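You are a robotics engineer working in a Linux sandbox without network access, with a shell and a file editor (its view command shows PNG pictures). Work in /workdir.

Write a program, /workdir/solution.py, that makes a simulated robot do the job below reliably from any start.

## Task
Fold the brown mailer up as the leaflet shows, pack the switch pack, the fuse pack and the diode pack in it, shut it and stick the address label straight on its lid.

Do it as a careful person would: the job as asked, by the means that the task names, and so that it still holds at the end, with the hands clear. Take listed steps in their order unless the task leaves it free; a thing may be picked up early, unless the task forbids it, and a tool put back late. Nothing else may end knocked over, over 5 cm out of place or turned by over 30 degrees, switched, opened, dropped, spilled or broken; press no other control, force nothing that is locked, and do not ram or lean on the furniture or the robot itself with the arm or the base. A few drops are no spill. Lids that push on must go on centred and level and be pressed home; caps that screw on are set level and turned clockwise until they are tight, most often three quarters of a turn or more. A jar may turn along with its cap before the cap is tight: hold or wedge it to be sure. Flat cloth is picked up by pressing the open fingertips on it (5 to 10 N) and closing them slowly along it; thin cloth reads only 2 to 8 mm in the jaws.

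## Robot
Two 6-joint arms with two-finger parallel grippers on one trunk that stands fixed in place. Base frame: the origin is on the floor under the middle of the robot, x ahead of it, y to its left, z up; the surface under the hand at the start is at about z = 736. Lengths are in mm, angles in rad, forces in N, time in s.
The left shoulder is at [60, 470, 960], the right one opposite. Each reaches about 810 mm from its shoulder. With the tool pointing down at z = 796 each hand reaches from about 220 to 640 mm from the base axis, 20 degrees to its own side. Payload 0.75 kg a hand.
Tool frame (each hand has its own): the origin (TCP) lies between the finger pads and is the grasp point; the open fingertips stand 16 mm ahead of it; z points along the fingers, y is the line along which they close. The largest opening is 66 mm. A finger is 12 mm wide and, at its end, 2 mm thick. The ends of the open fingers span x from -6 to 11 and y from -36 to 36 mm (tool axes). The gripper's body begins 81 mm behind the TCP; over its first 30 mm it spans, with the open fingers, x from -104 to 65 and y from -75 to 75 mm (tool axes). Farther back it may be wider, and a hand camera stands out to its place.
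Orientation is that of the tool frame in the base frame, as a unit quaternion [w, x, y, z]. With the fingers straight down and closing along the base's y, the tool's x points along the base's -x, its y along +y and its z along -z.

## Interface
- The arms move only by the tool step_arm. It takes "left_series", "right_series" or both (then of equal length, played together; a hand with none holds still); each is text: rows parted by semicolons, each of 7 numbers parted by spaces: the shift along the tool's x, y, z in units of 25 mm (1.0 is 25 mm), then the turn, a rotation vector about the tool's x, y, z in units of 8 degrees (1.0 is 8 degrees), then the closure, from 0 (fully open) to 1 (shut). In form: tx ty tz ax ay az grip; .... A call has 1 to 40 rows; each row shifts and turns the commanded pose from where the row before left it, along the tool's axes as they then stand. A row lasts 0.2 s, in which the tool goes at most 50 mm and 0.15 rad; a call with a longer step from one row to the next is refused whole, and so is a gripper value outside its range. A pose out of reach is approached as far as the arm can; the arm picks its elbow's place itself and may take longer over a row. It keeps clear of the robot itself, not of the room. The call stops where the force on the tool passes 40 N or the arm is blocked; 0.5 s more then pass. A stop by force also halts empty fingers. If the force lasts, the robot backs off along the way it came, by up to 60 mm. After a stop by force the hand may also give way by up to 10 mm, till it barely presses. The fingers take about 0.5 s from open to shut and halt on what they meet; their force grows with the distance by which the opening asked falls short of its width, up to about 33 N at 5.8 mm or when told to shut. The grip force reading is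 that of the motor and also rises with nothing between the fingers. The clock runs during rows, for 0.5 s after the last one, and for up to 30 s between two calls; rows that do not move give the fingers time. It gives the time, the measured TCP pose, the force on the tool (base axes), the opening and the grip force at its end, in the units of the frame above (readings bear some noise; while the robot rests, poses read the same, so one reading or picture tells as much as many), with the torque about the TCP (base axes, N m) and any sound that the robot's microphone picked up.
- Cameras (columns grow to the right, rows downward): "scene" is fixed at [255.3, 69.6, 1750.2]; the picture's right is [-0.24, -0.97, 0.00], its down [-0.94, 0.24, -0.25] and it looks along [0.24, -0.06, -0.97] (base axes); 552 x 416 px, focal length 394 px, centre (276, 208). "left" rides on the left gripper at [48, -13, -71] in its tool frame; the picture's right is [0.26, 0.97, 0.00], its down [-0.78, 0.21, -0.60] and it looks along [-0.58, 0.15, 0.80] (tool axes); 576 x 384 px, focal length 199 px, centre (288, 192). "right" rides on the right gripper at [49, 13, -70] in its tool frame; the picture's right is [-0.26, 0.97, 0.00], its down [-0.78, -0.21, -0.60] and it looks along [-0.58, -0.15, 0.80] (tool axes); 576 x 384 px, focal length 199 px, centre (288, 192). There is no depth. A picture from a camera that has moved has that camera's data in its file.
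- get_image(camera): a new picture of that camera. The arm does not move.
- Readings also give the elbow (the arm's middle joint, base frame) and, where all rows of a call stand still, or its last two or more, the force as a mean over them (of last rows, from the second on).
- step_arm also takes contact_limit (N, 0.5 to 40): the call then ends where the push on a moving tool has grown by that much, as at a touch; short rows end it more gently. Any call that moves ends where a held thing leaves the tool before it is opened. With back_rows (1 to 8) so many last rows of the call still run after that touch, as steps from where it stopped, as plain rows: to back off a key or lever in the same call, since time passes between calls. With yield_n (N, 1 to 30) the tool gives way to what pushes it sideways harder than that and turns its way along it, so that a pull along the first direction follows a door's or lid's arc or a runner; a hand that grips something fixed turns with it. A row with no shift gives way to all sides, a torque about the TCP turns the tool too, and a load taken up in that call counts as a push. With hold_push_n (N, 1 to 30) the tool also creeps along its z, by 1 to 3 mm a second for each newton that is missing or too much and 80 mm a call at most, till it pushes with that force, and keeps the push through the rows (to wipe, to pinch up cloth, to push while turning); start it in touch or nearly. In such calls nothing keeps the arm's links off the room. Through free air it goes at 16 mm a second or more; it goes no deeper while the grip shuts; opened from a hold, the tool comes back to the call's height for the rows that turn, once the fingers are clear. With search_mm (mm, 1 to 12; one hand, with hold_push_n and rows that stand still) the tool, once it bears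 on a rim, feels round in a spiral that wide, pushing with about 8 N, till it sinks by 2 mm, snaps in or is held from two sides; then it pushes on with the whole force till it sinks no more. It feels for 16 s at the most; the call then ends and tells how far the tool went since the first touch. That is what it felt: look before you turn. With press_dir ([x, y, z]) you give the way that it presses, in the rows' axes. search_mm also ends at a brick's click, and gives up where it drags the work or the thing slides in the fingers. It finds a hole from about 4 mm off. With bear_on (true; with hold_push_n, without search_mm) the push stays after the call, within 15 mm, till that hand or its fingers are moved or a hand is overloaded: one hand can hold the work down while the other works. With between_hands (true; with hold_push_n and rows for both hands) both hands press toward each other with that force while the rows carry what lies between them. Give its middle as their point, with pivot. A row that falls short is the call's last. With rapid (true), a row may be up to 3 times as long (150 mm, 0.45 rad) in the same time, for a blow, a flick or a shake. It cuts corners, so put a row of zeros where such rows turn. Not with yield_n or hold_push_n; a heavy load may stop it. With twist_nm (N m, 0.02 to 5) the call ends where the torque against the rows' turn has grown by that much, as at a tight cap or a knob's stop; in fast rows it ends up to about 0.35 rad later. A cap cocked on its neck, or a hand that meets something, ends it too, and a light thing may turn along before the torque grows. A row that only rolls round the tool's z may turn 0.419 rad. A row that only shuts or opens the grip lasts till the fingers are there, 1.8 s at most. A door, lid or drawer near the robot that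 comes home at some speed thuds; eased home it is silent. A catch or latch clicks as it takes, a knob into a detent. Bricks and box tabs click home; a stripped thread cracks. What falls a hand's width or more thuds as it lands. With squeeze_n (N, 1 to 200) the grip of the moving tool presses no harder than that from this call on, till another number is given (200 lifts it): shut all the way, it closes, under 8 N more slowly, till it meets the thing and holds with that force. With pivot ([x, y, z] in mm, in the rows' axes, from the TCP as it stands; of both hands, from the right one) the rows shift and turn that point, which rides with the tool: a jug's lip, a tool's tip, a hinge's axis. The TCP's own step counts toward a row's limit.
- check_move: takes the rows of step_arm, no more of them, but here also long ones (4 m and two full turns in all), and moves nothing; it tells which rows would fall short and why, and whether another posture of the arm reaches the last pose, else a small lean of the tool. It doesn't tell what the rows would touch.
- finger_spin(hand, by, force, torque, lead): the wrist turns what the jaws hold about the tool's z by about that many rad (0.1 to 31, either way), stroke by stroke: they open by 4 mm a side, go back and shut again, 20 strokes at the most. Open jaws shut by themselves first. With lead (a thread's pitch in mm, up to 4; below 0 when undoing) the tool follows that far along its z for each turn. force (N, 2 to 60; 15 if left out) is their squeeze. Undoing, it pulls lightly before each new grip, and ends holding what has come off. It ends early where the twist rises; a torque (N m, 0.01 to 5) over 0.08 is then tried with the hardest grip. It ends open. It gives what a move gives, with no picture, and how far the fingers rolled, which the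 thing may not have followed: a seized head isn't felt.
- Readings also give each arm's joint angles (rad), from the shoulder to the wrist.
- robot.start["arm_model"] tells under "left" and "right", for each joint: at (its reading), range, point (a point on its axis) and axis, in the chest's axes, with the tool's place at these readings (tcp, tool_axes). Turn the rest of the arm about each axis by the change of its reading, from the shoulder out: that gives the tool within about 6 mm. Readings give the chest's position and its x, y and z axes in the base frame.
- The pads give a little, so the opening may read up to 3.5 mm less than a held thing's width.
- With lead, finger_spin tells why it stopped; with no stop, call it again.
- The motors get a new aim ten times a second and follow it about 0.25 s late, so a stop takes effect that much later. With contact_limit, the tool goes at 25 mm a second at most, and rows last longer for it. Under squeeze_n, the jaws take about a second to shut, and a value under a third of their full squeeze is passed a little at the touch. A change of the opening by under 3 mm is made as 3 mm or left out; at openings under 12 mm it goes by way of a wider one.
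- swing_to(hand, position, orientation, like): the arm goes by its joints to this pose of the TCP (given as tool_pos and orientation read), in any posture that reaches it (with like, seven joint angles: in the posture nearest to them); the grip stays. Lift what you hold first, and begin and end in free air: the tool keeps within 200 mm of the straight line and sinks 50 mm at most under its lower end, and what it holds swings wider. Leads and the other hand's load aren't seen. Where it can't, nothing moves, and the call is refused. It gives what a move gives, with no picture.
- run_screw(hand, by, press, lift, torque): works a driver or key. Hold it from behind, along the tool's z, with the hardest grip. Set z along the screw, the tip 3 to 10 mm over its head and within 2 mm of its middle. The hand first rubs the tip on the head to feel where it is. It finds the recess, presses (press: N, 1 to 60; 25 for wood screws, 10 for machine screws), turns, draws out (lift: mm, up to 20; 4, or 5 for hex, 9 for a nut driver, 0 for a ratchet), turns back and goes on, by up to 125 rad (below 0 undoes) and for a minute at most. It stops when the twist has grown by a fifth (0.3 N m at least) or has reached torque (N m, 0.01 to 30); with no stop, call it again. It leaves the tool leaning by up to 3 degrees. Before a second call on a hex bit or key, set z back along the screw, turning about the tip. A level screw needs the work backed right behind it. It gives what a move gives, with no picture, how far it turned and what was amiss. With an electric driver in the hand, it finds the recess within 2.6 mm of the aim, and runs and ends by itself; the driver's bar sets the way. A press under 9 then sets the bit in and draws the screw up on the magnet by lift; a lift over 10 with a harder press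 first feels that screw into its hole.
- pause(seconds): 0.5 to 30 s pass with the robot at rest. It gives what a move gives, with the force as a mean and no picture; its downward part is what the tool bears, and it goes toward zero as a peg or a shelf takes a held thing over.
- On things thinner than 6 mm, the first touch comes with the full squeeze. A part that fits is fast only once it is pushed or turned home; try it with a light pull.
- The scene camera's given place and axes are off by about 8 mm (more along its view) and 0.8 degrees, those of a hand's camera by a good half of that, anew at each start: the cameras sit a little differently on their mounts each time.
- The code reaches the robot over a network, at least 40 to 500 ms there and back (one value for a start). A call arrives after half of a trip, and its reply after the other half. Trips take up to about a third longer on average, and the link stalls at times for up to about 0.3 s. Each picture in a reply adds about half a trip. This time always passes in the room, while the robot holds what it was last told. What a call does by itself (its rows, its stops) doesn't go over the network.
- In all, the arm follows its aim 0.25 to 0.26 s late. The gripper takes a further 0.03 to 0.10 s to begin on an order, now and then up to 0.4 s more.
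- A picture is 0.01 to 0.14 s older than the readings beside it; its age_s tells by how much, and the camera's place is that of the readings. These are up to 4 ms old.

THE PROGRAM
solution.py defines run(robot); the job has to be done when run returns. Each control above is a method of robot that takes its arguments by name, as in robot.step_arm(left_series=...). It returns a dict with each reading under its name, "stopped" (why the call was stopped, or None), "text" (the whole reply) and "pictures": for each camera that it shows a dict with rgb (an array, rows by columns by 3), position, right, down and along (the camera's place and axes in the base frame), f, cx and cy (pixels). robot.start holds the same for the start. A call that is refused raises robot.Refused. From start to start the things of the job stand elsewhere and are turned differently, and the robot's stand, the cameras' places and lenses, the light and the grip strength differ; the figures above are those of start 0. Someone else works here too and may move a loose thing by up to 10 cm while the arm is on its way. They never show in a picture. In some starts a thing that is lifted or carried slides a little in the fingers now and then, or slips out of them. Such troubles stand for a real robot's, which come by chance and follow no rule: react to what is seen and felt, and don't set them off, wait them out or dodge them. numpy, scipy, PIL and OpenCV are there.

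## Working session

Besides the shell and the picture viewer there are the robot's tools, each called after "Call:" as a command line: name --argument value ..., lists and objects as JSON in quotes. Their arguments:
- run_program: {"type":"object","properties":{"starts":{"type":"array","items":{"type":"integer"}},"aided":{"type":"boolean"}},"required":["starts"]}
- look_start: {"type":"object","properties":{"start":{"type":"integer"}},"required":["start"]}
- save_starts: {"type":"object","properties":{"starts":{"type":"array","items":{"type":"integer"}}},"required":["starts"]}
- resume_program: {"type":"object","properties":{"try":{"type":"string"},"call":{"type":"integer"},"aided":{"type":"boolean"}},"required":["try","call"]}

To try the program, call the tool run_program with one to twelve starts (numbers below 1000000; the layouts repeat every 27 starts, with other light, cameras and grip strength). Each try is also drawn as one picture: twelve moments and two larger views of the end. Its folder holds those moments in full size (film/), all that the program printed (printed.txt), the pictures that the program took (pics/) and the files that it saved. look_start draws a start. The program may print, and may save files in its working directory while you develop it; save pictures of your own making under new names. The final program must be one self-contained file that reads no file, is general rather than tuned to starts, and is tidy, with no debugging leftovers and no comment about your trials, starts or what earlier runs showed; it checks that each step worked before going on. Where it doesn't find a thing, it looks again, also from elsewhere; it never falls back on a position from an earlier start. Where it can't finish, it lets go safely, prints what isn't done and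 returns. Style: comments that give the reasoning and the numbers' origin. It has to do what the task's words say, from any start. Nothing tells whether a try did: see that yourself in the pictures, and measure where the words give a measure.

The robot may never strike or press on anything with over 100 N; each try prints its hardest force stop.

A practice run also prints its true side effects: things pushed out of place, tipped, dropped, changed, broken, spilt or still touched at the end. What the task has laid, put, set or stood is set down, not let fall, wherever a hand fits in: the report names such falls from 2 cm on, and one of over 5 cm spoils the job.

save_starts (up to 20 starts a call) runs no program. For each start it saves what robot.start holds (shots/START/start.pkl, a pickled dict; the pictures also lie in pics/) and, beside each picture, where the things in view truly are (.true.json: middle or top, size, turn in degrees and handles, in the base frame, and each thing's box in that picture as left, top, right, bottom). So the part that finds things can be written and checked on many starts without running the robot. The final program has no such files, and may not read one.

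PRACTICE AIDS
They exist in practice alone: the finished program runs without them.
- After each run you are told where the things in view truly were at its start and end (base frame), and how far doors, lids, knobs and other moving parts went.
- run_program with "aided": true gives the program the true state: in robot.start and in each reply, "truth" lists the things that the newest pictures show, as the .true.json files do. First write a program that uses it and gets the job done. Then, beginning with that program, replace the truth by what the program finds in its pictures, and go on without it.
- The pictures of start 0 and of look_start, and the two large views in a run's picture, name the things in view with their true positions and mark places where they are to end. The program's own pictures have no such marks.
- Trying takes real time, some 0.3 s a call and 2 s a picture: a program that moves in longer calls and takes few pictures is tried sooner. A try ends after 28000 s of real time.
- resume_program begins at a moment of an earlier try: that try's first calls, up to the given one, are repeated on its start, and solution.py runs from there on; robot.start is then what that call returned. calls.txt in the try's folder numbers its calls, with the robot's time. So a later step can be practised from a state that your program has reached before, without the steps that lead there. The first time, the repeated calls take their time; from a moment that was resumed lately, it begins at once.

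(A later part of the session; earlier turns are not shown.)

```bash
cd /workdir; cat > dev/t10.py <<'EOF'
from t9 import *
for ears in(0,90):
  s=Mailer().bent({'back wall':87,'lid':9,'tuck':20,'front wall':87,'right back ear':ears,'right front ear':ears})
  for goal in(25,30,35,40,45,50):
    st=prying(s,'right inner wall',[(215,y,0) for y in(-36,-18,18,36)],goal); print(ears,goal,desc(st))
EOF
python3 - <<'EOF'
import sys; sys.path.insert(0,'/workdir/dev')
from ed import sub
sub('55','(-2.2, 10, 22, 36, goal)','np.linspace(-2.2, goal, 5)')
s=open('dev/x_back.py').read().split('\n'); l=s.pop(3); s[0]=s[0].replace('STEPS=[','STEPS=['+l.strip()+'\n '); open('dev/x_back.py','w').write('\n'.join(s))
sub('dev/hooks.py',"for f in open('/workdir/dev/resume.txt').read().split():","for f in [os.environ['STATE']] if 'STATE' in os.environ else open('/workdir/dev/resume.txt').read().split():")
sub('dev/mock.py',"class R:","os.environ['STATE']=f\nclass R:")
EOF
./go.sh x_back >/dev/null; python3 dev/t10.py; for f in 028_start4/state_51 028_start5/state_52 024_start1/state_52 028_start8/state_52; do python3 dev/mock.py $f | grep -v "look\|step"; done
```

```text
0 25 1 x{215: 1} y{36: 1} az{-90: 1} el{55: 1} fol{0: 1} mincost 2.7
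0 30 1 x{215: 1} y{36: 1} az{-90: 1} el{55: 1} fol{0: 1} mincost 2.7
0 35 1 x{215: 1} y{36: 1} az{-90: 1} el{55: 1} fol{0: 1} mincost 2.8
0 40 0 x{} y{} az{} el{} fol{} mincost 9.0
0 45 0 x{} y{} az{} el{} fol{} mincost 9.0
0 50 0 x{} y{} az{} el{} fol{} mincost 9.0
90 25 5 x{215: 5} y{-36: 5} az{-90: 5} el{55: 2 70: 2 90: 1} fol{0: 5} mincost 0.7
90 30 2 x{215: 2} y{-36: 2} az{-90: 2} el{55: 2} fol{0: 2} mincost 1.8
90 35 2 x{215: 2} y{-36: 2} az{-90: 2} el{55: 2} fol{0: 2} mincost 1.9
90 40 1 x{215: 1} y{-36: 1} az{-90: 1} el{55: 1} fol{0: 1} mincost 2.4
90 45 1 x{215: 1} y{-36: 1} az{-90: 1} el{55: 1} fol{0: 1} mincost 2.8
90 50 1 x{215: 1} y{-36: 1} az{-90: 1} el{55: 1} fol{0: 1} mincost 3.1
56 123s drag (520.0,-20.0)/-120.0
61 135s drag (520.0,20.0)/-150.0
62 140s engage R@[25,-114,0] az-0 el55 r180
70 159s engage R@[30,271,0] az-0 el70 r180
78 177s engage R@[30,260,0] az45 el40 r90 L@[20,-15,3] az-90 el68 r135
84 204s engage R@[58,150,0] az75 el22 r180 L@[138,-10,3] az-30 el43 r180
90 244s engage L@[62,-104,0] az-120 el40 r270 R@[138,-40,3] az-30 el43 r180

53 111s engage R@[55,-114,0] az-180 el90 r360
60 125s best_for:1231 < engage:1449 < g:1631 < main:1678 < run:1660 Setback('there is no place on the table where the arms can do this')

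53 125s engage R@[55,-114,0] az-180 el90 r360
61 143s engage R@[30,271,0] az-0 el90 r180
73 171s drag (360.0,-100.0)/-140.0
74 176s engage R@[0,260,0] az75 el40 r90 L@[-20,-15,3] az-90 el68 r225
80 202s engage R@[-58,150,0] az75 el15 r135 L@[-138,-10,3] az-150 el54 r135
86 242s engage R@[-62,-104,0] az-60 el32 r270 L@[-138,-15,3] az-150 el54 r225

53 114s engage R@[-55,-114,0] az-180 el90 r180
65 142s drag (420.0,-220.0)/30.0
70 157s drag (440.0,-180.0)/90.0
75 171s drag (460.0,-160.0)/150.0
76 178s engage R@[30,271,0] az-0 el90 r360
84 198s engage R@[30,260,0] az105 el40 r90 L@[60,-15,3] az-30 el54 r180
90 227s engage R@[58,150,0] az105 el15 r225 L@[138,15,3] az-0 el54 r180
100 279s drag (340.0,-200.0)/80.0
101 285s engage R@[62,-104,0] az-120 el40 r90 L@[138,-40,3] az30 el54 r225
```

```bash
cd /workdir && wc -l src/*.py dev/*.py && cat go.sh build.py
```

```text
    22 src/00_head.py
    99 src/10_geometry.py
   145 src/20_mailer.py
    84 src/30_kinematics.py
   207 src/35_arms.py
   192 src/40_vision.py
   147 src/50_room.py
   157 src/55_strokes.py
   163 src/58_planning.py
   174 src/60_bench.py
   116 src/65_handling.py
    47 src/70_folding.py
    26 dev/aid.py
    80 dev/base.py
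    21 dev/cal1.py
    27 dev/cal2.py
    17 dev/cal3.py
    34 dev/cal4.py
    18 dev/cal5.py
    20 dev/col.py
     4 dev/ed.py
    57 dev/hooks.py
    10 dev/lg.py
    28 dev/mock.py
   125 dev/mot.py
    53 dev/rect0.py
    49 dev/rect1.py
    12 dev/sheet.py
    21 dev/t1.py
     5 dev/t10.py
    26 dev/t2.py
    32 dev/t3.py
    13 dev/t4.py
    13 dev/t5.py
    19 dev/t6.py
    12 dev/t7.py
    20 dev/t8.py
    12 dev/t9.py
    20 dev/tr.py
    13 dev/util.py
    17 dev/x_back.py
     7 dev/x_cal.py
    30 dev/x_lag.py
     9 dev/x_park.py
    26 dev/x_pry.py
  2429 total
#!/bin/bash
# go.sh tail state : build and dry-run
cd /workdir; [ -n "$2" ] && echo "${@:2}" > dev/resume.txt; python3 build.py dev/aid.py dev/$1.py && python3 dev/mock.py | tail -${N:-14} | cut -c1-200
"""python3 build.py [devtail.py]: concatenates src/*.py into lib.py and, with a tail or 'final', solution.py"""
import glob,sys
text='\n\n'.join(open(f).read() for f in sorted(glob.glob('/workdir/src/*.py')))
open('/workdir/lib.py','w').write(text)
if len(sys.argv)>1:
    tail='' if sys.argv[1]=='final' else '\n\n'+open('/workdir/dev/hooks.py').read()+'\n\n'+''.join(open(f).read() for f in sys.argv[1:])
    compile(text+tail,'solution.py','exec'); open('/workdir/solution.py','w').write(text+tail)
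```

```bash
cd /workdir && cat src/00_head.py src/10_geometry.py src/20_mailer.py src/30_kinematics.py
```

```text
"""Fold the brown mailer, pack it, shut it and label it.

Lengths are in mm and forces in N.  Joint angles are in rad, all other angles
in degrees.  A pose is a 4 x 4 matrix; most helpers also take stacks of them.
"""
import copy
import itertools
from collections import namedtuple

import cv2
import numpy as np
from scipy import ndimage, optimize, sparse
from scipy.sparse.csgraph import dijkstra
from scipy.spatial.transform import Rotation


class Setback(Exception):
    """A step went wrong in such a way that a new look and a new try may help."""


class GiveUp(Exception):
    """The job cannot be finished."""
# ---------------------------------------------------------------------------
# Geometry
# ---------------------------------------------------------------------------

X, Y, Z = np.eye(3)
LEVEL = np.array([1.0, 1.0, 0.0])


def norm(v):
    return np.linalg.norm(v, axis=-1)


def unit(v):
    v = np.asarray(v, float)
    return v / np.maximum(norm(v), 1e-12)[..., None]


def dot(a, b):
    return (np.asarray(a) * b).sum(-1)


def sind(angle):
    return np.sin(np.radians(angle))


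def cosd(angle):
    return np.cos(np.radians(angle))


def wrap(angle, period=360.0):
    return (angle + period / 2) % period - period / 2


def pose_of(axes=np.eye(3), origin=np.zeros(3)):
    axes, origin = np.asarray(axes, float), np.asarray(origin, float)
    pose = np.zeros(np.broadcast_shapes(axes.shape[:-2], origin.shape[:-1]) + (4, 4))
    pose[..., :3, :3], pose[..., :3, 3], pose[..., 3, 3] = axes, origin, 1
    return pose


def shift(offset):
    return pose_of(origin=offset)


def rotate(pose, vector):
    return np.einsum('...ij,...j->...i', pose[..., :3, :3], np.asarray(vector, float))


def apply(pose, point):
    return rotate(pose, point) + pose[..., :3, 3]


def inverse(pose):
    back = pose_of(np.swapaxes(pose[..., :3, :3], -1, -2))
    back[..., :3, 3] = -rotate(back, pose[..., :3, 3])
    return back


def turn(axis, angle, through=np.zeros(3)):
    """Rotation about a line."""
    k = np.cross(np.eye(3), axis)
    angle = np.asarray(angle, float)[..., None, None]
    pose = pose_of(np.eye(3) + sind(angle) * k + (1 - cosd(angle)) * (k @ k))
    pose[..., :3, 3] = through - rotate(pose, through)
    return pose


def nudge(twist):
    """The small motion given by a rotation vector (rad) and a shift."""
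    return pose_of(Rotation.from_rotvec(twist[..., :3]).as_matrix(), twist[..., 3:])


def twist_of(pose):
    return np.concatenate([Rotation.from_matrix(pose[..., :3, :3]).as_rotvec(), pose[..., :3, 3]], -1)


def lying(x, y, z, yaw):
    """The pose of a thing that lies level."""
    return shift(np.stack(np.broadcast_arrays(x, y, z), -1)) @ turn(Z, yaw)


def heading(vector):
    return np.degrees(np.arctan2(vector[..., 1], vector[..., 0]))


def yaw_of(pose):
    return heading(pose[..., :3, 0])


def between(a, b, share, point=np.zeros(3)):
    """Poses from a to b in which the given point of the body goes straight."""
    share = np.asarray(share, float)[:, None]
    axes = a @ nudge(share * twist_of(inverse(a) @ b))
    return placed(axes, point, (1 - share) * apply(a, point) + share * apply(b, point))


def placed(orientation, point, target):
    """The pose with this orientation that has the body's point at the target."""
    return pose_of(orientation[..., :3, :3], target - rotate(orientation, point))
# ---------------------------------------------------------------------------
# The mailer
# ---------------------------------------------------------------------------
# Its frame lies on the table under the middle of the bottom, with x along the
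# long side and y toward the lid.  The outlines are the die-cut shape of the
# flat blank in that frame.  Hinges lie halfway up the card, and their angles
# count from flat (0) toward the finished box (90).

CARD = 3.0
MID = CARD / 2

Panel = namedtuple('Panel', 'parent hinge outward outline')


def mirrored(half):
    return half + [(-x, y) for x, y in half[::-1] if x]


def die_cut():
    panels = {}

    def add(name, parent, hinge, outward, outline, flip=(1, 1)):
        outline = np.array(outline, float) * flip
        if cv2.contourArea(outline.astype(np.float32), True) < 0:
            outline = outline[::-1]
        panels[name] = Panel(parent, np.r_[np.multiply(hinge, flip), MID],
                             np.r_[np.multiply(outward, flip), 0.0], outline)

    add('bottom', None, (0, 0), (0, 1), mirrored([(83.2, -51.5), (83.2, 51.5)]))
    add('front wall', 'bottom', (0, -51.5), (0, -1),
        mirrored([(0, -103.3), (7.5, -106.2), (11.3, -114.3), (80, -114.3), (80, -51.5)]))
    add('back wall', 'bottom', (0, 51.5), (0, 1), mirrored([(80, 51.5), (80, 114.5)]))
    add('lid', 'back wall', (0, 114.5), (0, 1), mirrored([(72.3, 114.5), (72.3, 213.8)]))
    add('tuck', 'lid', (0, 213.8), (0, 1),
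        mirrored([(67.5, 213.8), (67.5, 251), (64.9, 261), (57.5, 268.3), (47.5, 271)]))
    for side, sx in (('right', 1), ('left', -1)):
        for end, sy in (('back', 1), ('front', -1)):
            add(f'{side} {end} ear', f'{end} wall', (80, 83), (1, 0),
                [(80, 54.8), (124.5, 54.8), (127.5, 58), (127.5, 96.5), (102.5, 111.2), (80, 112.5)], (sx, sy))
        add(f'{side} outer wall', 'bottom', (83.2, 0), (1, 0),
            [(83.2, -53), (146.4, -53), (146.4, 53), (83.2, 53)], (sx, 1))
        add(f'{side} wall top', f'{side} outer wall', (146.4, 0), (1, 0),
            [(146.4, -49.5), (153, -49.5), (153, 49.5), (146.4, 49.5)], (sx, 1))
        add(f'{side} inner wall', f'{side} wall top', (153, 0), (1, 0),
            [(153, -49), (215, -46), (215, 46), (153, 49)], (sx, 1))
        add(f'{side} wing', 'lid', (72.3, 163), (1, 0),
            [(72.3, 116.9), (88, 121.3), (98, 127), (112.3, 140.6), (125.9, 159.4), (125.9, 188.9),
             (72.3, 208.3)], (sx, 1))
    return panels


PANELS = die_cut()
NAMES = list(PANELS)


def hinge_axis(name):
    return np.cross(PANELS[name].outward, Z)


def carried_by(name):
    """The panel and all that hang on it."""
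    return [name] + [n for child in NAMES if PANELS[child].parent == name for n in carried_by(child)]


def edge_samples(spacing=4.0):
    """Points along every panel's outline: their panel, place and outward normal."""
    rows = []
    for index, panel in enumerate(PANELS.values()):
        for a, b in zip(panel.outline, np.roll(panel.outline, -1, 0)):
            count = int(norm(b - a) / spacing)
            along = unit(b - a)
            rows += [[index, *(a + (b - a) * (k + 1) / (count + 1)), MID, along[1], -along[0], 0]
                     for k in range(count)]
    rows = np.array(rows)
    return rows[:, 0].astype(int), rows[:, 1:4], rows[:, 4:]


def panel_chart(scale=2, reach=280):
    """A function that tells which panel a point of the flat blank is on (-1: none)."""
    chart = np.zeros((2 * reach * scale,) * 2, np.uint8)
    for index, panel in enumerate(PANELS.values()):
        cv2.fillPoly(chart, [np.rint((panel.outline + reach) * scale).astype(np.int32)], index + 1)

    def lookup(points):
        cell = np.clip(np.rint((points[..., :2] + reach) * scale), 0, len(chart) - 1).astype(int)
        return chart[cell[..., 1], cell[..., 0]].astype(int) - 1
    return lookup


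def hull_sides(outline):
    """The outward normals of a convex hull's sides, and a point on each."""
    hull = cv2.convexHull(outline.astype(np.float32))[:, 0]
    hull = np.c_[hull, np.zeros(len(hull))]
    return unit(np.cross(np.roll(hull, -1, 0) - hull, Z)), hull


EDGE_PANEL, EDGE_POINT, EDGE_NORMAL = edge_samples()
panel_at = panel_chart()
PANEL_SIDES = {name: hull_sides(panel.outline) for name, panel in PANELS.items()}


class Mailer:
    """Where the mailer lies and how far each of its hinges is bent."""

    def __init__(self, pose=np.eye(4), angles=None):
        self.pose = pose
        self.angles = {**dict.fromkeys(NAMES, 0.0), **(angles or {})}
        self.frame = {None: pose}
        for name, panel in PANELS.items():
            self.frame[name] = self.frame[panel.parent] @ turn(hinge_axis(name), self.angles[name], panel.hinge)
        self.frames = np.array([self.frame[name] for name in NAMES])

    def at(self, pose):
        return Mailer(pose, self.angles)

    def bent(self, angles):
        return Mailer(self.pose, {**self.angles, **angles})

    def corners(self, name):
        outline = PANELS[name].outline
        return apply(self.frame[name], np.c_[outline, np.full(len(outline), MID)])

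    def cast(self, eye, points):
        """For rays from the eye through the points: the first panel hit (-1: none)
        and how far behind the point that is."""
        back = inverse(self.frames)
        start = apply(back, eye)[:, None]
        ray = (points - eye) @ self.frames[:, :3, :3]
        share = (MID - start[..., 2]) / np.where(abs(ray[..., 2]) < 1e-9, 1e-9, ray[..., 2])
        hit = panel_at(start + share[..., None] * ray) == np.arange(len(NAMES))[:, None]
        share = np.where(hit & (share > 0), share, np.inf)
        first = share.min(0)
        return np.where(first < np.inf, share.argmin(0), -1), (first - 1) * norm(points - eye)

    def distance(self, points, names=NAMES):
        """From each point to the nearest of these panels; it comes out a little short off their corners."""
        flat = np.ascontiguousarray(points.reshape(-1, 3).T, np.float32)
        nearest = np.full(flat.shape[1], np.inf, np.float32)
        for name in names:
            normals, corners = PANEL_SIDES[name]
            normals = rotate(self.frame[name], np.vstack([Z, normals]))
            offsets = dot(normals, apply(self.frame[name], np.vstack([MID * Z, corners])))
            beyond = np.float32(normals) @ flat - np.float32(offsets)[:, None]
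            nearest = np.minimum(nearest, np.maximum(abs(beyond[0]) - MID, 0) ** 2 + beyond[1:].max(0, initial=0) ** 2)
        return np.sqrt(nearest).reshape(points.shape[:-1])
# ---------------------------------------------------------------------------
# The arms' kinematics and shape
# ---------------------------------------------------------------------------
# Six joints: waist, shoulder, elbow, forearm roll, wrist pitch, tool roll.  At
# zero the arm points straight up.  The lengths
# follow from the joints' places in robot.start["arm_model"].

UPPER_ARM, FOREARM, HAND = 305.85, 300.0, 199.7
JOINT_AXES = Z, Y, Y, Z, Y, Z
SHOULDER = {'left': np.array([60.0, 470.0, 960.0]), 'right': np.array([60.0, -470.0, 960.0])}
# The joints' ranges less a margin.  The wrist pitch stays well above zero and
# the elbow bent, because the robot's own solver loses its way at both.
JOINT_LOW = np.array([-2.6, -1.2, 0.3, -2.95, 0.3, -2.95])
JOINT_HIGH = np.array([2.6, 1.37, 2.7, 2.95, 2.1, 2.95])

OPEN = 66.0
# A fingertip is a chisel edge at this z of the tool, between these two x.
TIP_Z, TIP_X, TIP_THICKNESS = 15.5, (-1.0, 8.5), 2.0
TIP = np.array([np.mean(TIP_X), 0.0, TIP_Z])


def link_frames(shoulder, q):
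    """The frames of the six joints and, last, of the tool."""
    frames = [shift(shoulder)]
    for j, (axis, length) in enumerate(zip(JOINT_AXES, (0, 0, UPPER_ARM, FOREARM, 0, 0))):
        frames.append(frames[-1] @ shift(length * Z) @ turn(axis, np.degrees(q[..., j])))
    return frames[1:] + [frames[-1] @ shift(HAND * Z)]


def forward(shoulder, q):
    return link_frames(shoulder, q)[-1]


def backward(shoulder, tool):
    """Joints for a tool pose, elbow up and wrist pitch positive.  Out of reach,
    the elbow comes out straight, which is outside its allowed range."""
    wrist = apply(tool, -HAND * Z) - shoulder
    cos_elbow = np.clip((dot(wrist, wrist) - UPPER_ARM ** 2 - FOREARM ** 2) / (2 * UPPER_ARM * FOREARM), -1, 1)
    waist, elbow = np.arctan2(wrist[..., 1], wrist[..., 0]), np.arccos(cos_elbow)
    lift = (np.arctan2(norm(wrist[..., :2]), wrist[..., 2])
            - np.arctan2(FOREARM * np.sin(elbow), UPPER_ARM + FOREARM * cos_elbow))
    forearm = (turn(Z, np.degrees(waist)) @ turn(Y, np.degrees(lift + elbow)))[..., :3, :3]
    m = np.swapaxes(forearm, -1, -2) @ tool[..., :3, :3]
    return np.stack([waist, lift, elbow, np.arctan2(m[..., 1, 2], m[..., 0, 2]),
                     np.arccos(np.clip(m[..., 2, 2], -1, 1)), np.arctan2(m[..., 2, 1], -m[..., 2, 0])], -1)


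def joint_margin(q):
    """How far (rad) the nearest joint is from its end.  The wrist bends less toward
    the side of the big camera, which would meet the forearm."""
    camera_side = 2.1 - 0.55 * np.clip(-1.3 * np.cos(q[..., 5]), 0, 1) - q[..., 4]
    return np.minimum(np.minimum(q - JOINT_LOW, JOINT_HIGH - q).min(-1), camera_side)


def hand_balls(gap):
    """Balls (x, y, z, radius in the tool frame) that fill the hand at this opening."""
    balls = []
    for back in (3, 8, 15, 24, 36, 52, 70):  # each finger is a wedge that widens from its tip
        r = min(1 + 0.21 * back, 14)
        balls += [(x, side * (gap / 2 + 0.95 * r), TIP_Z - back, r) for side in (-1, 1)
                  for x in (TIP_X[0] - 0.4 * back + r, TIP_X[1] + 0.24 * back - r)]
    balls += [(x, y, -90, 15) for x in (-10, 10) for y in (-63, 63)]  # the ends of the fingers' rail
    balls += [(0, y, -95, 24) for y in (-36, 36)]
    balls += [(52, 0, -84, 19), (-80, 0, -112, 32)]  # the two cameras
    balls += [(-4, 0, -112, 38), (0, 0, -158, 36), (0, 0, -HAND, 42)]  # motors and wrist
    return np.array(balls, float)


# The fingers' tips, middles and roots and the hand's body; they suffice for coarse checks.
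SPARSE = np.r_[4, 7, 16, 19, 24:39]


def moved_balls(pose, balls):
    centres = balls[:, :3] @ np.swapaxes(pose[..., :3, :3], -1, -2) + pose[..., None, :3, 3]
    return np.concatenate([centres, np.broadcast_to(balls[:, 3:], centres.shape[:-1] + (1,))], -1)


FOREARM_BALLS = np.array([(0, 0, z, 40) for z in (0, 60, 120, 180, 240)], float)


def balls_apart(a, b):
    """The least gap between two sets of balls."""
    gaps = norm(a[..., :, None, :3] - b[..., None, :, :3]) - a[..., :, None, 3] - b[..., None, :, 3]
    return gaps.min((-1, -2))
```

```bash
cd /workdir && cat src/35_arms.py src/40_vision.py
```

```text
# ---------------------------------------------------------------------------
# Driving the arms
# ---------------------------------------------------------------------------

# The servos are springs (N m per rad): to push, a joint is sent past its place.
STIFFNESS = np.array([170.0, 250.0, 230.0, 70.0, 150.0, 25.0])
# The weights of upper arm, forearm and hand: the joint that carries each, its place along the link, and N.
WEIGHTS = (1, 200, 7.8), (2, 170, 7.4), (5, 80, 8.8)
# A joint sags under its load, and friction, which grows with the load, leaves it short of its command.
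SAG, FRICTION, LOAD_FRICTION = 0.002, np.array([2.5, 2, 2, 2.5, 4.5, 2.5]) / 1000, 0.0019  # rad/(N m), rad, rad/(N m)
MOTOR_LOW = np.array([-3.0, -1.7, 0.1, -3.04, 0.15, -3.04])
MOTOR_HIGH = np.array([3.0, 1.405, 2.88, 3.04, 2.19, 3.04])
ROW_SECONDS, ROW_SHIFT, ROW_TURN, CALL_ROWS = 0.2, 49.0, 0.147, 40
NO_PUSH = np.zeros(3)

# One step of a path: joints, opening of the fingers, force that the tip exerts.
Row = namedtuple('Row', 'q gap push')


class Arm:
    """One arm.  Its joint angles are the true ones: the readings plus their calibrated errors."""

    def __init__(self, name, reply):
        self.name, self.shoulder, self.reply = name, SHOULDER[name], reply
        self.nominal_mount = inverse(self.reported()) @ camera_pose(reply['pictures'][name])
        self.set_errors(np.zeros(18))
        self.gap = min(self.reading('gripper_width'), OPEN)
        self.restart()

    def set_errors(self, errors):
        """Errors of the joints' zeros, of the camera's mount and of the arm's foot, six each."""
        self.zero = errors[:6]
        self.mount = self.nominal_mount @ nudge(errors[6:12])
        self.foot = self.usual_foot = shift(self.shoulder) @ nudge(errors[12:]) @ shift(-self.shoulder)

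    def restart(self):
        """Go on from the measured pose."""
        self.sent, self.q = self.reported(), self.joints()
        self.sense, self.trim, self.push = np.zeros(6), np.zeros(6), NO_PUSH

    def reading(self, key):
        return np.array(self.reply[f'{self.name}_{key}'], float)

    def reported(self):
        axes = Rotation.from_quat(np.roll(self.reading('orientation'), -1))
        return pose_of(axes.as_matrix(), self.reading('tool_pos'))

    def joints(self):
        return backward(self.shoulder, self.reported()) + self.zero

    def tool(self, q=None):
        """The tool's true pose, at the measured joints unless others are given."""
        return self.foot @ forward(self.shoulder, self.joints() if q is None else q)

    def solve(self, tool):
        return backward(self.shoulder, inverse(self.foot) @ tool)

    def balls(self, q, gap, which=slice(None)):
        frames = link_frames(self.shoulder, q)
        return np.concatenate([moved_balls(self.foot @ frames[-1], hand_balls(gap)[which]),
                               moved_balls(self.foot @ frames[2], FOREARM_BALLS)], -2)

    def command(self, row):
        """The pose to ask for so that the arm ends up at the row's joints with the row's push."""
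        self.sense = np.clip(self.sense + (row.q - self.q) / 0.001, -1, 1)
        self.q, self.gap, self.push = row
        frames = link_frames(self.shoulder, row.q)
        axes = np.array([rotate(frame, axis) for frame, axis in zip(frames, JOINT_AXES)])
        pivots = np.array(frames)[:6, :3, 3]

        def torques(link, point, force):
            return dot(axes, np.cross(apply(frames[link], point) - pivots, force)) * (np.arange(6) <= link) / 1000

        load = sum(torques(link, place * Z, -weight * Z) for link, place, weight in WEIGHTS)
        lead = (self.sense * (FRICTION + LOAD_FRICTION * abs(load)) - SAG * load + self.trim
                + torques(6, TIP, row.push) / STIFFNESS)
        return forward(self.shoulder, np.clip(row.q - self.zero + lead, MOTOR_LOW, MOTOR_HIGH))


class Path:
    """Rows for one arm, built up from where it was last sent."""

    def __init__(self, arm):
        self.arm, self.rows = arm, []
        self.last = Row(arm.q, arm.gap, arm.push)

    def through(self, joints, gap=None, push=None):
        """Opening and push change evenly on the way."""
        first = self.last
        gap, push = first.gap if gap is None else gap, first.push if push is None else np.asarray(push)
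        for k, q in enumerate(joints, 1):
            share = k / len(joints)
            self.last = Row(q, first.gap + (gap - first.gap) * share, first.push + (push - first.push) * share)
            self.rows.append(self.last)
        return self

    def line(self, tool, speed=100.0, point=TIP, gap=None, push=None):
        start = self.arm.tool(self.last.q)
        rows = max(norm(apply(tool, point) - apply(start, point)) / (speed * ROW_SECONDS),
                   norm(twist_of(inverse(start) @ tool)[:3]) / 0.1)
        joints = self.arm.solve(between(start, tool, np.linspace(0, 1, int(rows) + 2)[1:], point))
        if joint_margin(joints).min() < -0.06 or abs(np.diff([self.last.q, *joints], axis=0)).max() > 0.6:
            raise Setback(f'the {self.arm.name} arm cannot follow a line')
        return self.through(joints, gap, push)

    def by(self, offset, speed=100.0, **changes):
        return self.line(shift(offset) @ self.arm.tool(self.last.q), speed, **changes)

    def wait(self, seconds=ROW_SECONDS, **changes):
        return self.through([self.last.q] * round(seconds / ROW_SECONDS), **changes)


def joint_line(a, b):
    """Joints from a (left out) to b, in steps of at most 35 mm and 0.13 rad of the tool."""
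    tools = forward(np.zeros(3), np.linspace(a, b, 13))
    steps = twist_of(inverse(tools[:-1]) @ tools[1:])
    rows = 12 * max(norm(steps[:, :3]).max() / 0.13, norm(steps[:, 3:]).max() / 35)
    return np.linspace(a, b, int(max(rows, abs(b - a).max() / 0.2)) + 2)[1:]


class Rig:
    """The robot's two arms and three cameras."""

    def __init__(self, robot):
        self.robot = robot
        self.left, self.right = self.arms = [Arm(name, robot.start) for name in SHOULDER]
        self.scene_pose = camera_pose(robot.start['pictures']['scene'])
        self.table_colours = {}
        self.table_z = 736.0  # from the robot's description; calibration replaces it
        self.heard = ''
        self.resynchronise()

    def other(self, arm):
        return self.right if arm is self.left else self.left

    def take(self, reply):
        for arm in self.arms:
            arm.reply = reply
        self.heard += ''.join(line for line in reply['text'].splitlines() if 'sound' in line)

    def move(self, *paths, **options):
        """Play the paths of one or both arms together."""
        paths = [path for path in paths if path.rows]
        if not paths:
            return
        for path in paths:
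            joints, gaps, _ = map(np.array, zip(*path.rows))
            tools = path.arm.tool(joints)
            if (apply(tools, TIP)[:, 2] - abs(tools[:, 2, 1]) * gaps / 2).min() < self.table_z - 6:
                raise Setback('a move would have led into the table')
        series = {path.arm.name + '_series': [] for path in paths}
        # The last row is given twice, so that the arm is at rest when it is read.
        for k in range(max(len(path.rows) for path in paths) + 1):
            goals = [path.arm.command(path.rows[min(k, len(path.rows) - 1)]) for path in paths]
            steps = np.array([twist_of(inverse(path.arm.sent) @ goal) for path, goal in zip(paths, goals)])
            parts = int(max(norm(steps[:, :3]).max() / ROW_TURN, norm(steps[:, 3:]).max() / ROW_SHIFT)) + 1
            for path, goal, rows in zip(paths, goals, series.values()):
                arm = path.arm
                for pose in between(arm.sent, goal, np.linspace(0, 1, parts + 1)[1:]):
                    step = twist_of(inverse(arm.sent) @ pose)
                    numbers = (*step[3:] / 25, *np.degrees(step[:3]) / 8, np.clip(1 - arm.gap / OPEN, 0, 1))
                    rows.append(' '.join(f'{number:.6f}' for number in numbers))
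                    arm.sent = pose
        for first in range(0, max(map(len, series.values())), CALL_ROWS):
            reply = self.robot.step_arm(**options, **{key: ';'.join(rows[first:first + CALL_ROWS])
                                                      for key, rows in series.items()})
            self.take(reply)
            if reply['stopped'] or 'out of reach' in reply['text']:
                self.resynchronise()
                raise Setback(f"a move was cut short ({str(reply['stopped'] or 'out of reach')[:60]})")

    def resynchronise(self):
        """Rows are relative, so the commanded pose has to be known.  A swing to where the tool is sets it."""
        for arm in self.arms:
            arm.restart()
            try:
                self.take(self.robot.swing_to(
                    hand=arm.name, position=arm.sent[:3, 3].tolist(), like=arm.reading('joint angles').tolist(),
                    orientation=np.roll(Rotation.from_matrix(arm.sent[:3, :3]).as_quat(), 1).tolist()))
            except self.robot.Refused:
                pass

    def pause(self, seconds):
        self.take(self.robot.pause(seconds=seconds))

    def settle(self, *arms, within=0.8):
        """In free air: correct what friction has left of the last move."""
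        for _ in range(6):
            paths = []
            for arm in arms:
                goal, now = arm.q, arm.joints()
                if norm(apply(arm.tool(now), TIP) - apply(arm.tool(goal), TIP)) > within:
                    # Joints within a count of their encoders are left alone.  About half of an error is chance.
                    off = (goal - now) * (abs(goal - now) > [0.0012, 0.0012, 0.0015, 0.004, 0.003, 0.01])
                    arm.q, arm.trim = goal - off, np.clip(arm.trim + off / 2, -0.02, 0.02)
                    paths.append(Path(arm).through([goal]))
            if not paths:
                return
            self.move(*paths)

    def view(self, arm=None):
        """A new picture from an arm's camera, or from the scene camera."""
        name = arm.name if arm else 'scene'
        picture = self.robot.get_image(camera=name)['pictures'][name]
        if name not in self.table_colours:
            self.table_colours[name] = table_colour(picture)
        return View(picture, arm.tool() @ arm.mount if arm else self.scene_pose, self.table_colours[name])
# ---------------------------------------------------------------------------
# Seeing the mailer
# ---------------------------------------------------------------------------


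def camera_pose(picture):
    axes = Rotation.from_matrix(np.c_[picture['right'], picture['down'], picture['along']])
    return pose_of(axes.as_matrix(), picture['position'])


def table_colour(picture):
    """The table is the coldest large surface in the room; it serves as the grey card."""
    rgb = cv2.GaussianBlur(np.asarray(picture['rgb'], np.float32), (0, 0), 1.5).reshape(-1, 3)
    rgb = rgb[rgb.min(1) > 55]
    warmth = np.log(rgb[:, 0] / rgb[:, 2])
    usual = np.percentile(warmth, 6)
    for _ in range(3):
        like = abs(warmth - usual) < 0.05
        usual = np.median(warmth[like])
    return np.median(rgb[like], 0)


class View:
    """A picture, the pose of its camera and what its colours mean.
    Colours are divided by the table's, which takes out the camera's cast."""

    def __init__(self, picture, pose, table):
        self.pose = pose
        self.focal = picture['f']
        self.centre = np.array([picture['cx'], picture['cy']]) - 0.5
        self.rgb = cv2.GaussianBlur(np.asarray(picture['rgb'], np.float32), (0, 0), 0.6) / table
        self.grey = self.rgb.mean(2)
        red, green, blue = np.moveaxis(np.log(cv2.GaussianBlur(self.rgb, (0, 0), 0.6) + 0.02), 2, 0)
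        # Colour ratios hardly change in shadow.  Warmth is 0 for the table, 0.12 for
        # the feeder, 0.22 for the robot, 0.5 for the floor and 0.63 for the card.
        self.warmth, self.tint = red - blue, green - (red + blue) / 2
        self.card = (abs(self.warmth - 0.7) < 0.2) & (abs(self.tint - 0.03) < 0.08) & (self.grey > 0.2)
        self.table = (abs(self.warmth) < 0.11) & (abs(self.tint) < 0.07) & (self.grey > 0.4)
        # This mix is zero on card however it is lit, and 1 on the table.  Being linear,
        # it has its steepest slope right on a blurred edge, which a ratio would not.
        self.not_card = (self.rgb[..., 2] - 0.52 * self.rgb[..., 0]) / 0.48

    @property
    def eye(self):
        return self.pose[:3, 3]

    def project(self, points):
        local = (points - self.eye) @ self.pose[:3, :3]
        return self.centre + self.focal * local[..., :2] / np.maximum(local[..., 2:], 1e-3)

    def ground(self, pixels, height):
        """Where the rays through these pixels reach that height."""
        pixels = (np.asarray(pixels, float) - self.centre) / self.focal
        ray = rotate(self.pose, np.concatenate([pixels, np.ones_like(pixels[..., :1])], -1))
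        return self.eye + ray * (height - self.eye[2]) / np.minimum(ray[..., 2:], -1e-3)

    def sample(self, image, pixels, outside=0.0):
        return ndimage.map_coordinates(np.asarray(image, np.float32), [pixels[..., 1], pixels[..., 0]],
                                       order=1, cval=outside)


Edges = namedtuple('Edges', 'panel point pixel normal slope behind')


def visible_edges(view, mailer):
    """The panels' edges that the view should show.

    normal points out of the panel in the picture, slope is how the edge moves
    along it (px per mm) when its point moves, behind is the panel that shows
    beyond the edge (-1: none).
    """
    frames = mailer.frames[EDGE_PANEL]
    middle, out, face = apply(frames, EDGE_POINT), rotate(frames, EDGE_NORMAL), frames[:, :3, 2]
    to_eye = unit(view.eye - middle)
    # Where the cut face shows, the outline is made by its far rim.
    point = middle - MID * face * np.sign(dot(face, to_eye) * dot(out, to_eye))[:, None]
    across = unit(np.cross(np.cross(face, out), to_eye))
    across *= np.sign(dot(across, out))[:, None]
    pixel = view.project(point)
    jacobian = np.stack([view.project(point + 0.01 * axis) - pixel for axis in (X, Y, Z)], -1) / 0.01
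    tangent = unit(np.einsum('nij,nj->ni', jacobian, np.cross(face, out)))
    normal = tangent[:, ::-1] * [1, -1]
    slope = np.einsum('ni,nij->nj', normal, jacobian)
    sign = np.sign(dot(slope, across))[:, None]
    margin = MID + 2.5 / np.maximum(abs(dot(slope, across)), 0.05)
    _, covered = mailer.cast(view.eye, middle - out)
    behind, depth = mailer.cast(view.eye, middle + across * margin[:, None])
    keep = ((covered > -2) & (depth > -3 * margin) & (abs(dot(face, to_eye)) > 0.05)
            & (pixel > 3).all(1) & (pixel < 2 * view.centre - 3).all(1) & (dot(to_eye, view.pose[:3, 2]) < -0.3))
    return Edges(*(a[keep] for a in (EDGE_PANEL, point, pixel, normal * sign, slope * sign, behind)))


def outline_offsets(view, mailer, reach):
    """The edges of card against table that are found within reach (px), and how far off they lie."""
    edges = visible_edges(view, mailer)
    edges = Edges(*(a[edges.behind < 0] for a in edges))
    steps = np.arange(-reach - 3, reach + 3.1, 0.5)
    line = edges.pixel[:, None] + edges.normal[:, None] * steps[:, None]
    value, card, table = (view.sample(image, line) for image in (view.not_card, view.card, view.table))
    rise = value[:, 8:-4] - value[:, 4:-8]
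    proper = (card[:, :-12] + card[:, 2:-10] > 0.5) & (table[:, 12:] > 0.5)
    best = np.clip((rise * proper).argmax(1), 1, rise.shape[1] - 2)
    before, peak, after = (rise[np.arange(len(best)), best + k] for k in (-1, 0, 1))
    found = proper[np.arange(len(best)), best] & (peak > 0.12) & (peak >= np.maximum(before, after))
    offset = steps[6:-6][best] + 0.25 * (after - before) / np.maximum(2 * peak - before - after, 1e-6)
    return Edges(*(a[found] for a in edges)), offset[found]


def edge_wrenches(edges, frame):
    """How far (px) each edge moves per unit of a twist given in this frame."""
    point, slope = apply(inverse(frame), edges.point), edges.slope @ frame[:3, :3]
    return np.c_[np.cross(point, slope), slope]


def robust_step(jacobian, offset, scale, stiffness, drift):
    """One least-squares step that heeds outliers little.  The unknowns are held
    to their first values by the stiffness matrix and have drifted from them."""
    step = np.zeros(len(drift))
    for _ in range(4):
        weight = 1 / (1 + ((offset - jacobian @ step) / scale) ** 2)
        information = jacobian.T @ (jacobian * weight[:, None])
        step = np.linalg.solve(information + stiffness, jacobian.T @ (weight * offset) - stiffness @ drift)
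    return step, information


def fit_camera(view, mailer, reaches=(14, 10, 6, 4, 2, 2)):
    """Move the view's camera until the mailer's outline fits.  Gives the information
    matrix of the camera's twist and the number of edge points that fit."""
    stiffness = np.diag(np.repeat([0.05, 30.0], 3) ** -2)
    for reach in reaches:
        edges, offset = outline_offsets(view, mailer, reach)
        step, information = robust_step(-edge_wrenches(edges, view.pose), offset, reach / 5, stiffness, np.zeros(6))
        view.pose = view.pose @ nudge(step)
    return information, (abs(offset) < 0.7).sum()


def best_match(view, evidence, draw, size, near, spread, yaws, cell, method):
    """Slide the templates draw(yaw, ticks), size wide, over a level plan of the evidence,
    within the spread of the point near.  Gives the best score and its pose."""
    half, slack = int(size / 2 / cell), int(spread / cell)
    ticks = cell * np.arange(-half - slack, half + slack + 1)
    pixels = view.project(near + np.stack(np.meshgrid(ticks, ticks, [0.0]), -1)[:, :, 0])
    plan = cv2.remap(evidence.astype(np.float32), np.clip(pixels, -9, 9999).astype(np.float32), None,
                     cv2.INTER_LINEAR)
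    found = []
    for yaw in yaws:
        template = draw(yaw, ticks[slack:len(ticks) - slack]).astype(np.float32)
        _, score, _, corner = cv2.minMaxLoc(cv2.matchTemplate(plan, template, method))
        found.append((score, *ticks[np.add(corner, half)], yaw))
    score, x, y, yaw = max(found)
    return score, lying(near[0] + x, near[1] + y, near[2], yaw)


def search(view, mailer, spread, yaws, cell=5.0):
    """Find the mailer, in its present shape, by its silhouette.  Gives the score (up to 1) and the mailer."""
    near = mailer.pose[:3, 3]

    def draw(yaw, ticks):
        trial = mailer.at(lying(*near, yaw))
        shape = np.zeros((len(ticks),) * 2, np.uint8)
        for name in NAMES:
            corners = (view.ground(view.project(trial.corners(name)), near[2]) - near)[:, :2]
            cv2.fillPoly(shape, [np.rint(np.clip((corners - ticks[0]) / cell, -999, 999)).astype(np.int32)], 1)
        # Card is expected inside the silhouette and table in a band round it.
        template = 2.0 * shape - cv2.dilate(shape, np.ones((9, 9)))
        return template / abs(template).sum()

    score, pose = best_match(view, 1.0 * view.card - view.table, draw, 660, near, spread, yaws, cell, cv2.TM_CCORR)
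    return score, mailer.at(pose)


def fit_mailer(views, mailer, reaches=(8, 5, 3, 2)):
    """Refine where the mailer lies from its outline in these views.  Each camera may
    give a little, by what calibration leaves.  Also gives the number of edge points that fit."""
    sigma = np.r_[0.1, 20, 20, np.tile(np.repeat([0.003, 0.8], 3), len(views))]
    drift = np.zeros(len(sigma))
    for reach in reaches:
        rows, offsets = [], []
        for k, view in enumerate(views):
            edges, offset = outline_offsets(view, mailer, reach)
            row = np.zeros((len(offset), len(sigma)))
            row[:, :3] = edge_wrenches(edges, mailer.pose)[:, 2:5]
            row[:, 3 + 6 * k:9 + 6 * k] = -edge_wrenches(edges, view.pose)
            rows.append(row)
            offsets.append(offset)
        offsets = np.concatenate(offsets)
        step, _ = robust_step(np.concatenate(rows), offsets, reach / 5, np.diag(sigma ** -2), drift)
        drift += step
        mailer = mailer.at(mailer.pose @ nudge(np.r_[0, 0, step[:3], 0]))
        for k, view in enumerate(views):
            view.pose = view.pose @ nudge(step[3 + 6 * k:9 + 6 * k])
    return mailer, (abs(offsets) < 0.7).sum()
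```

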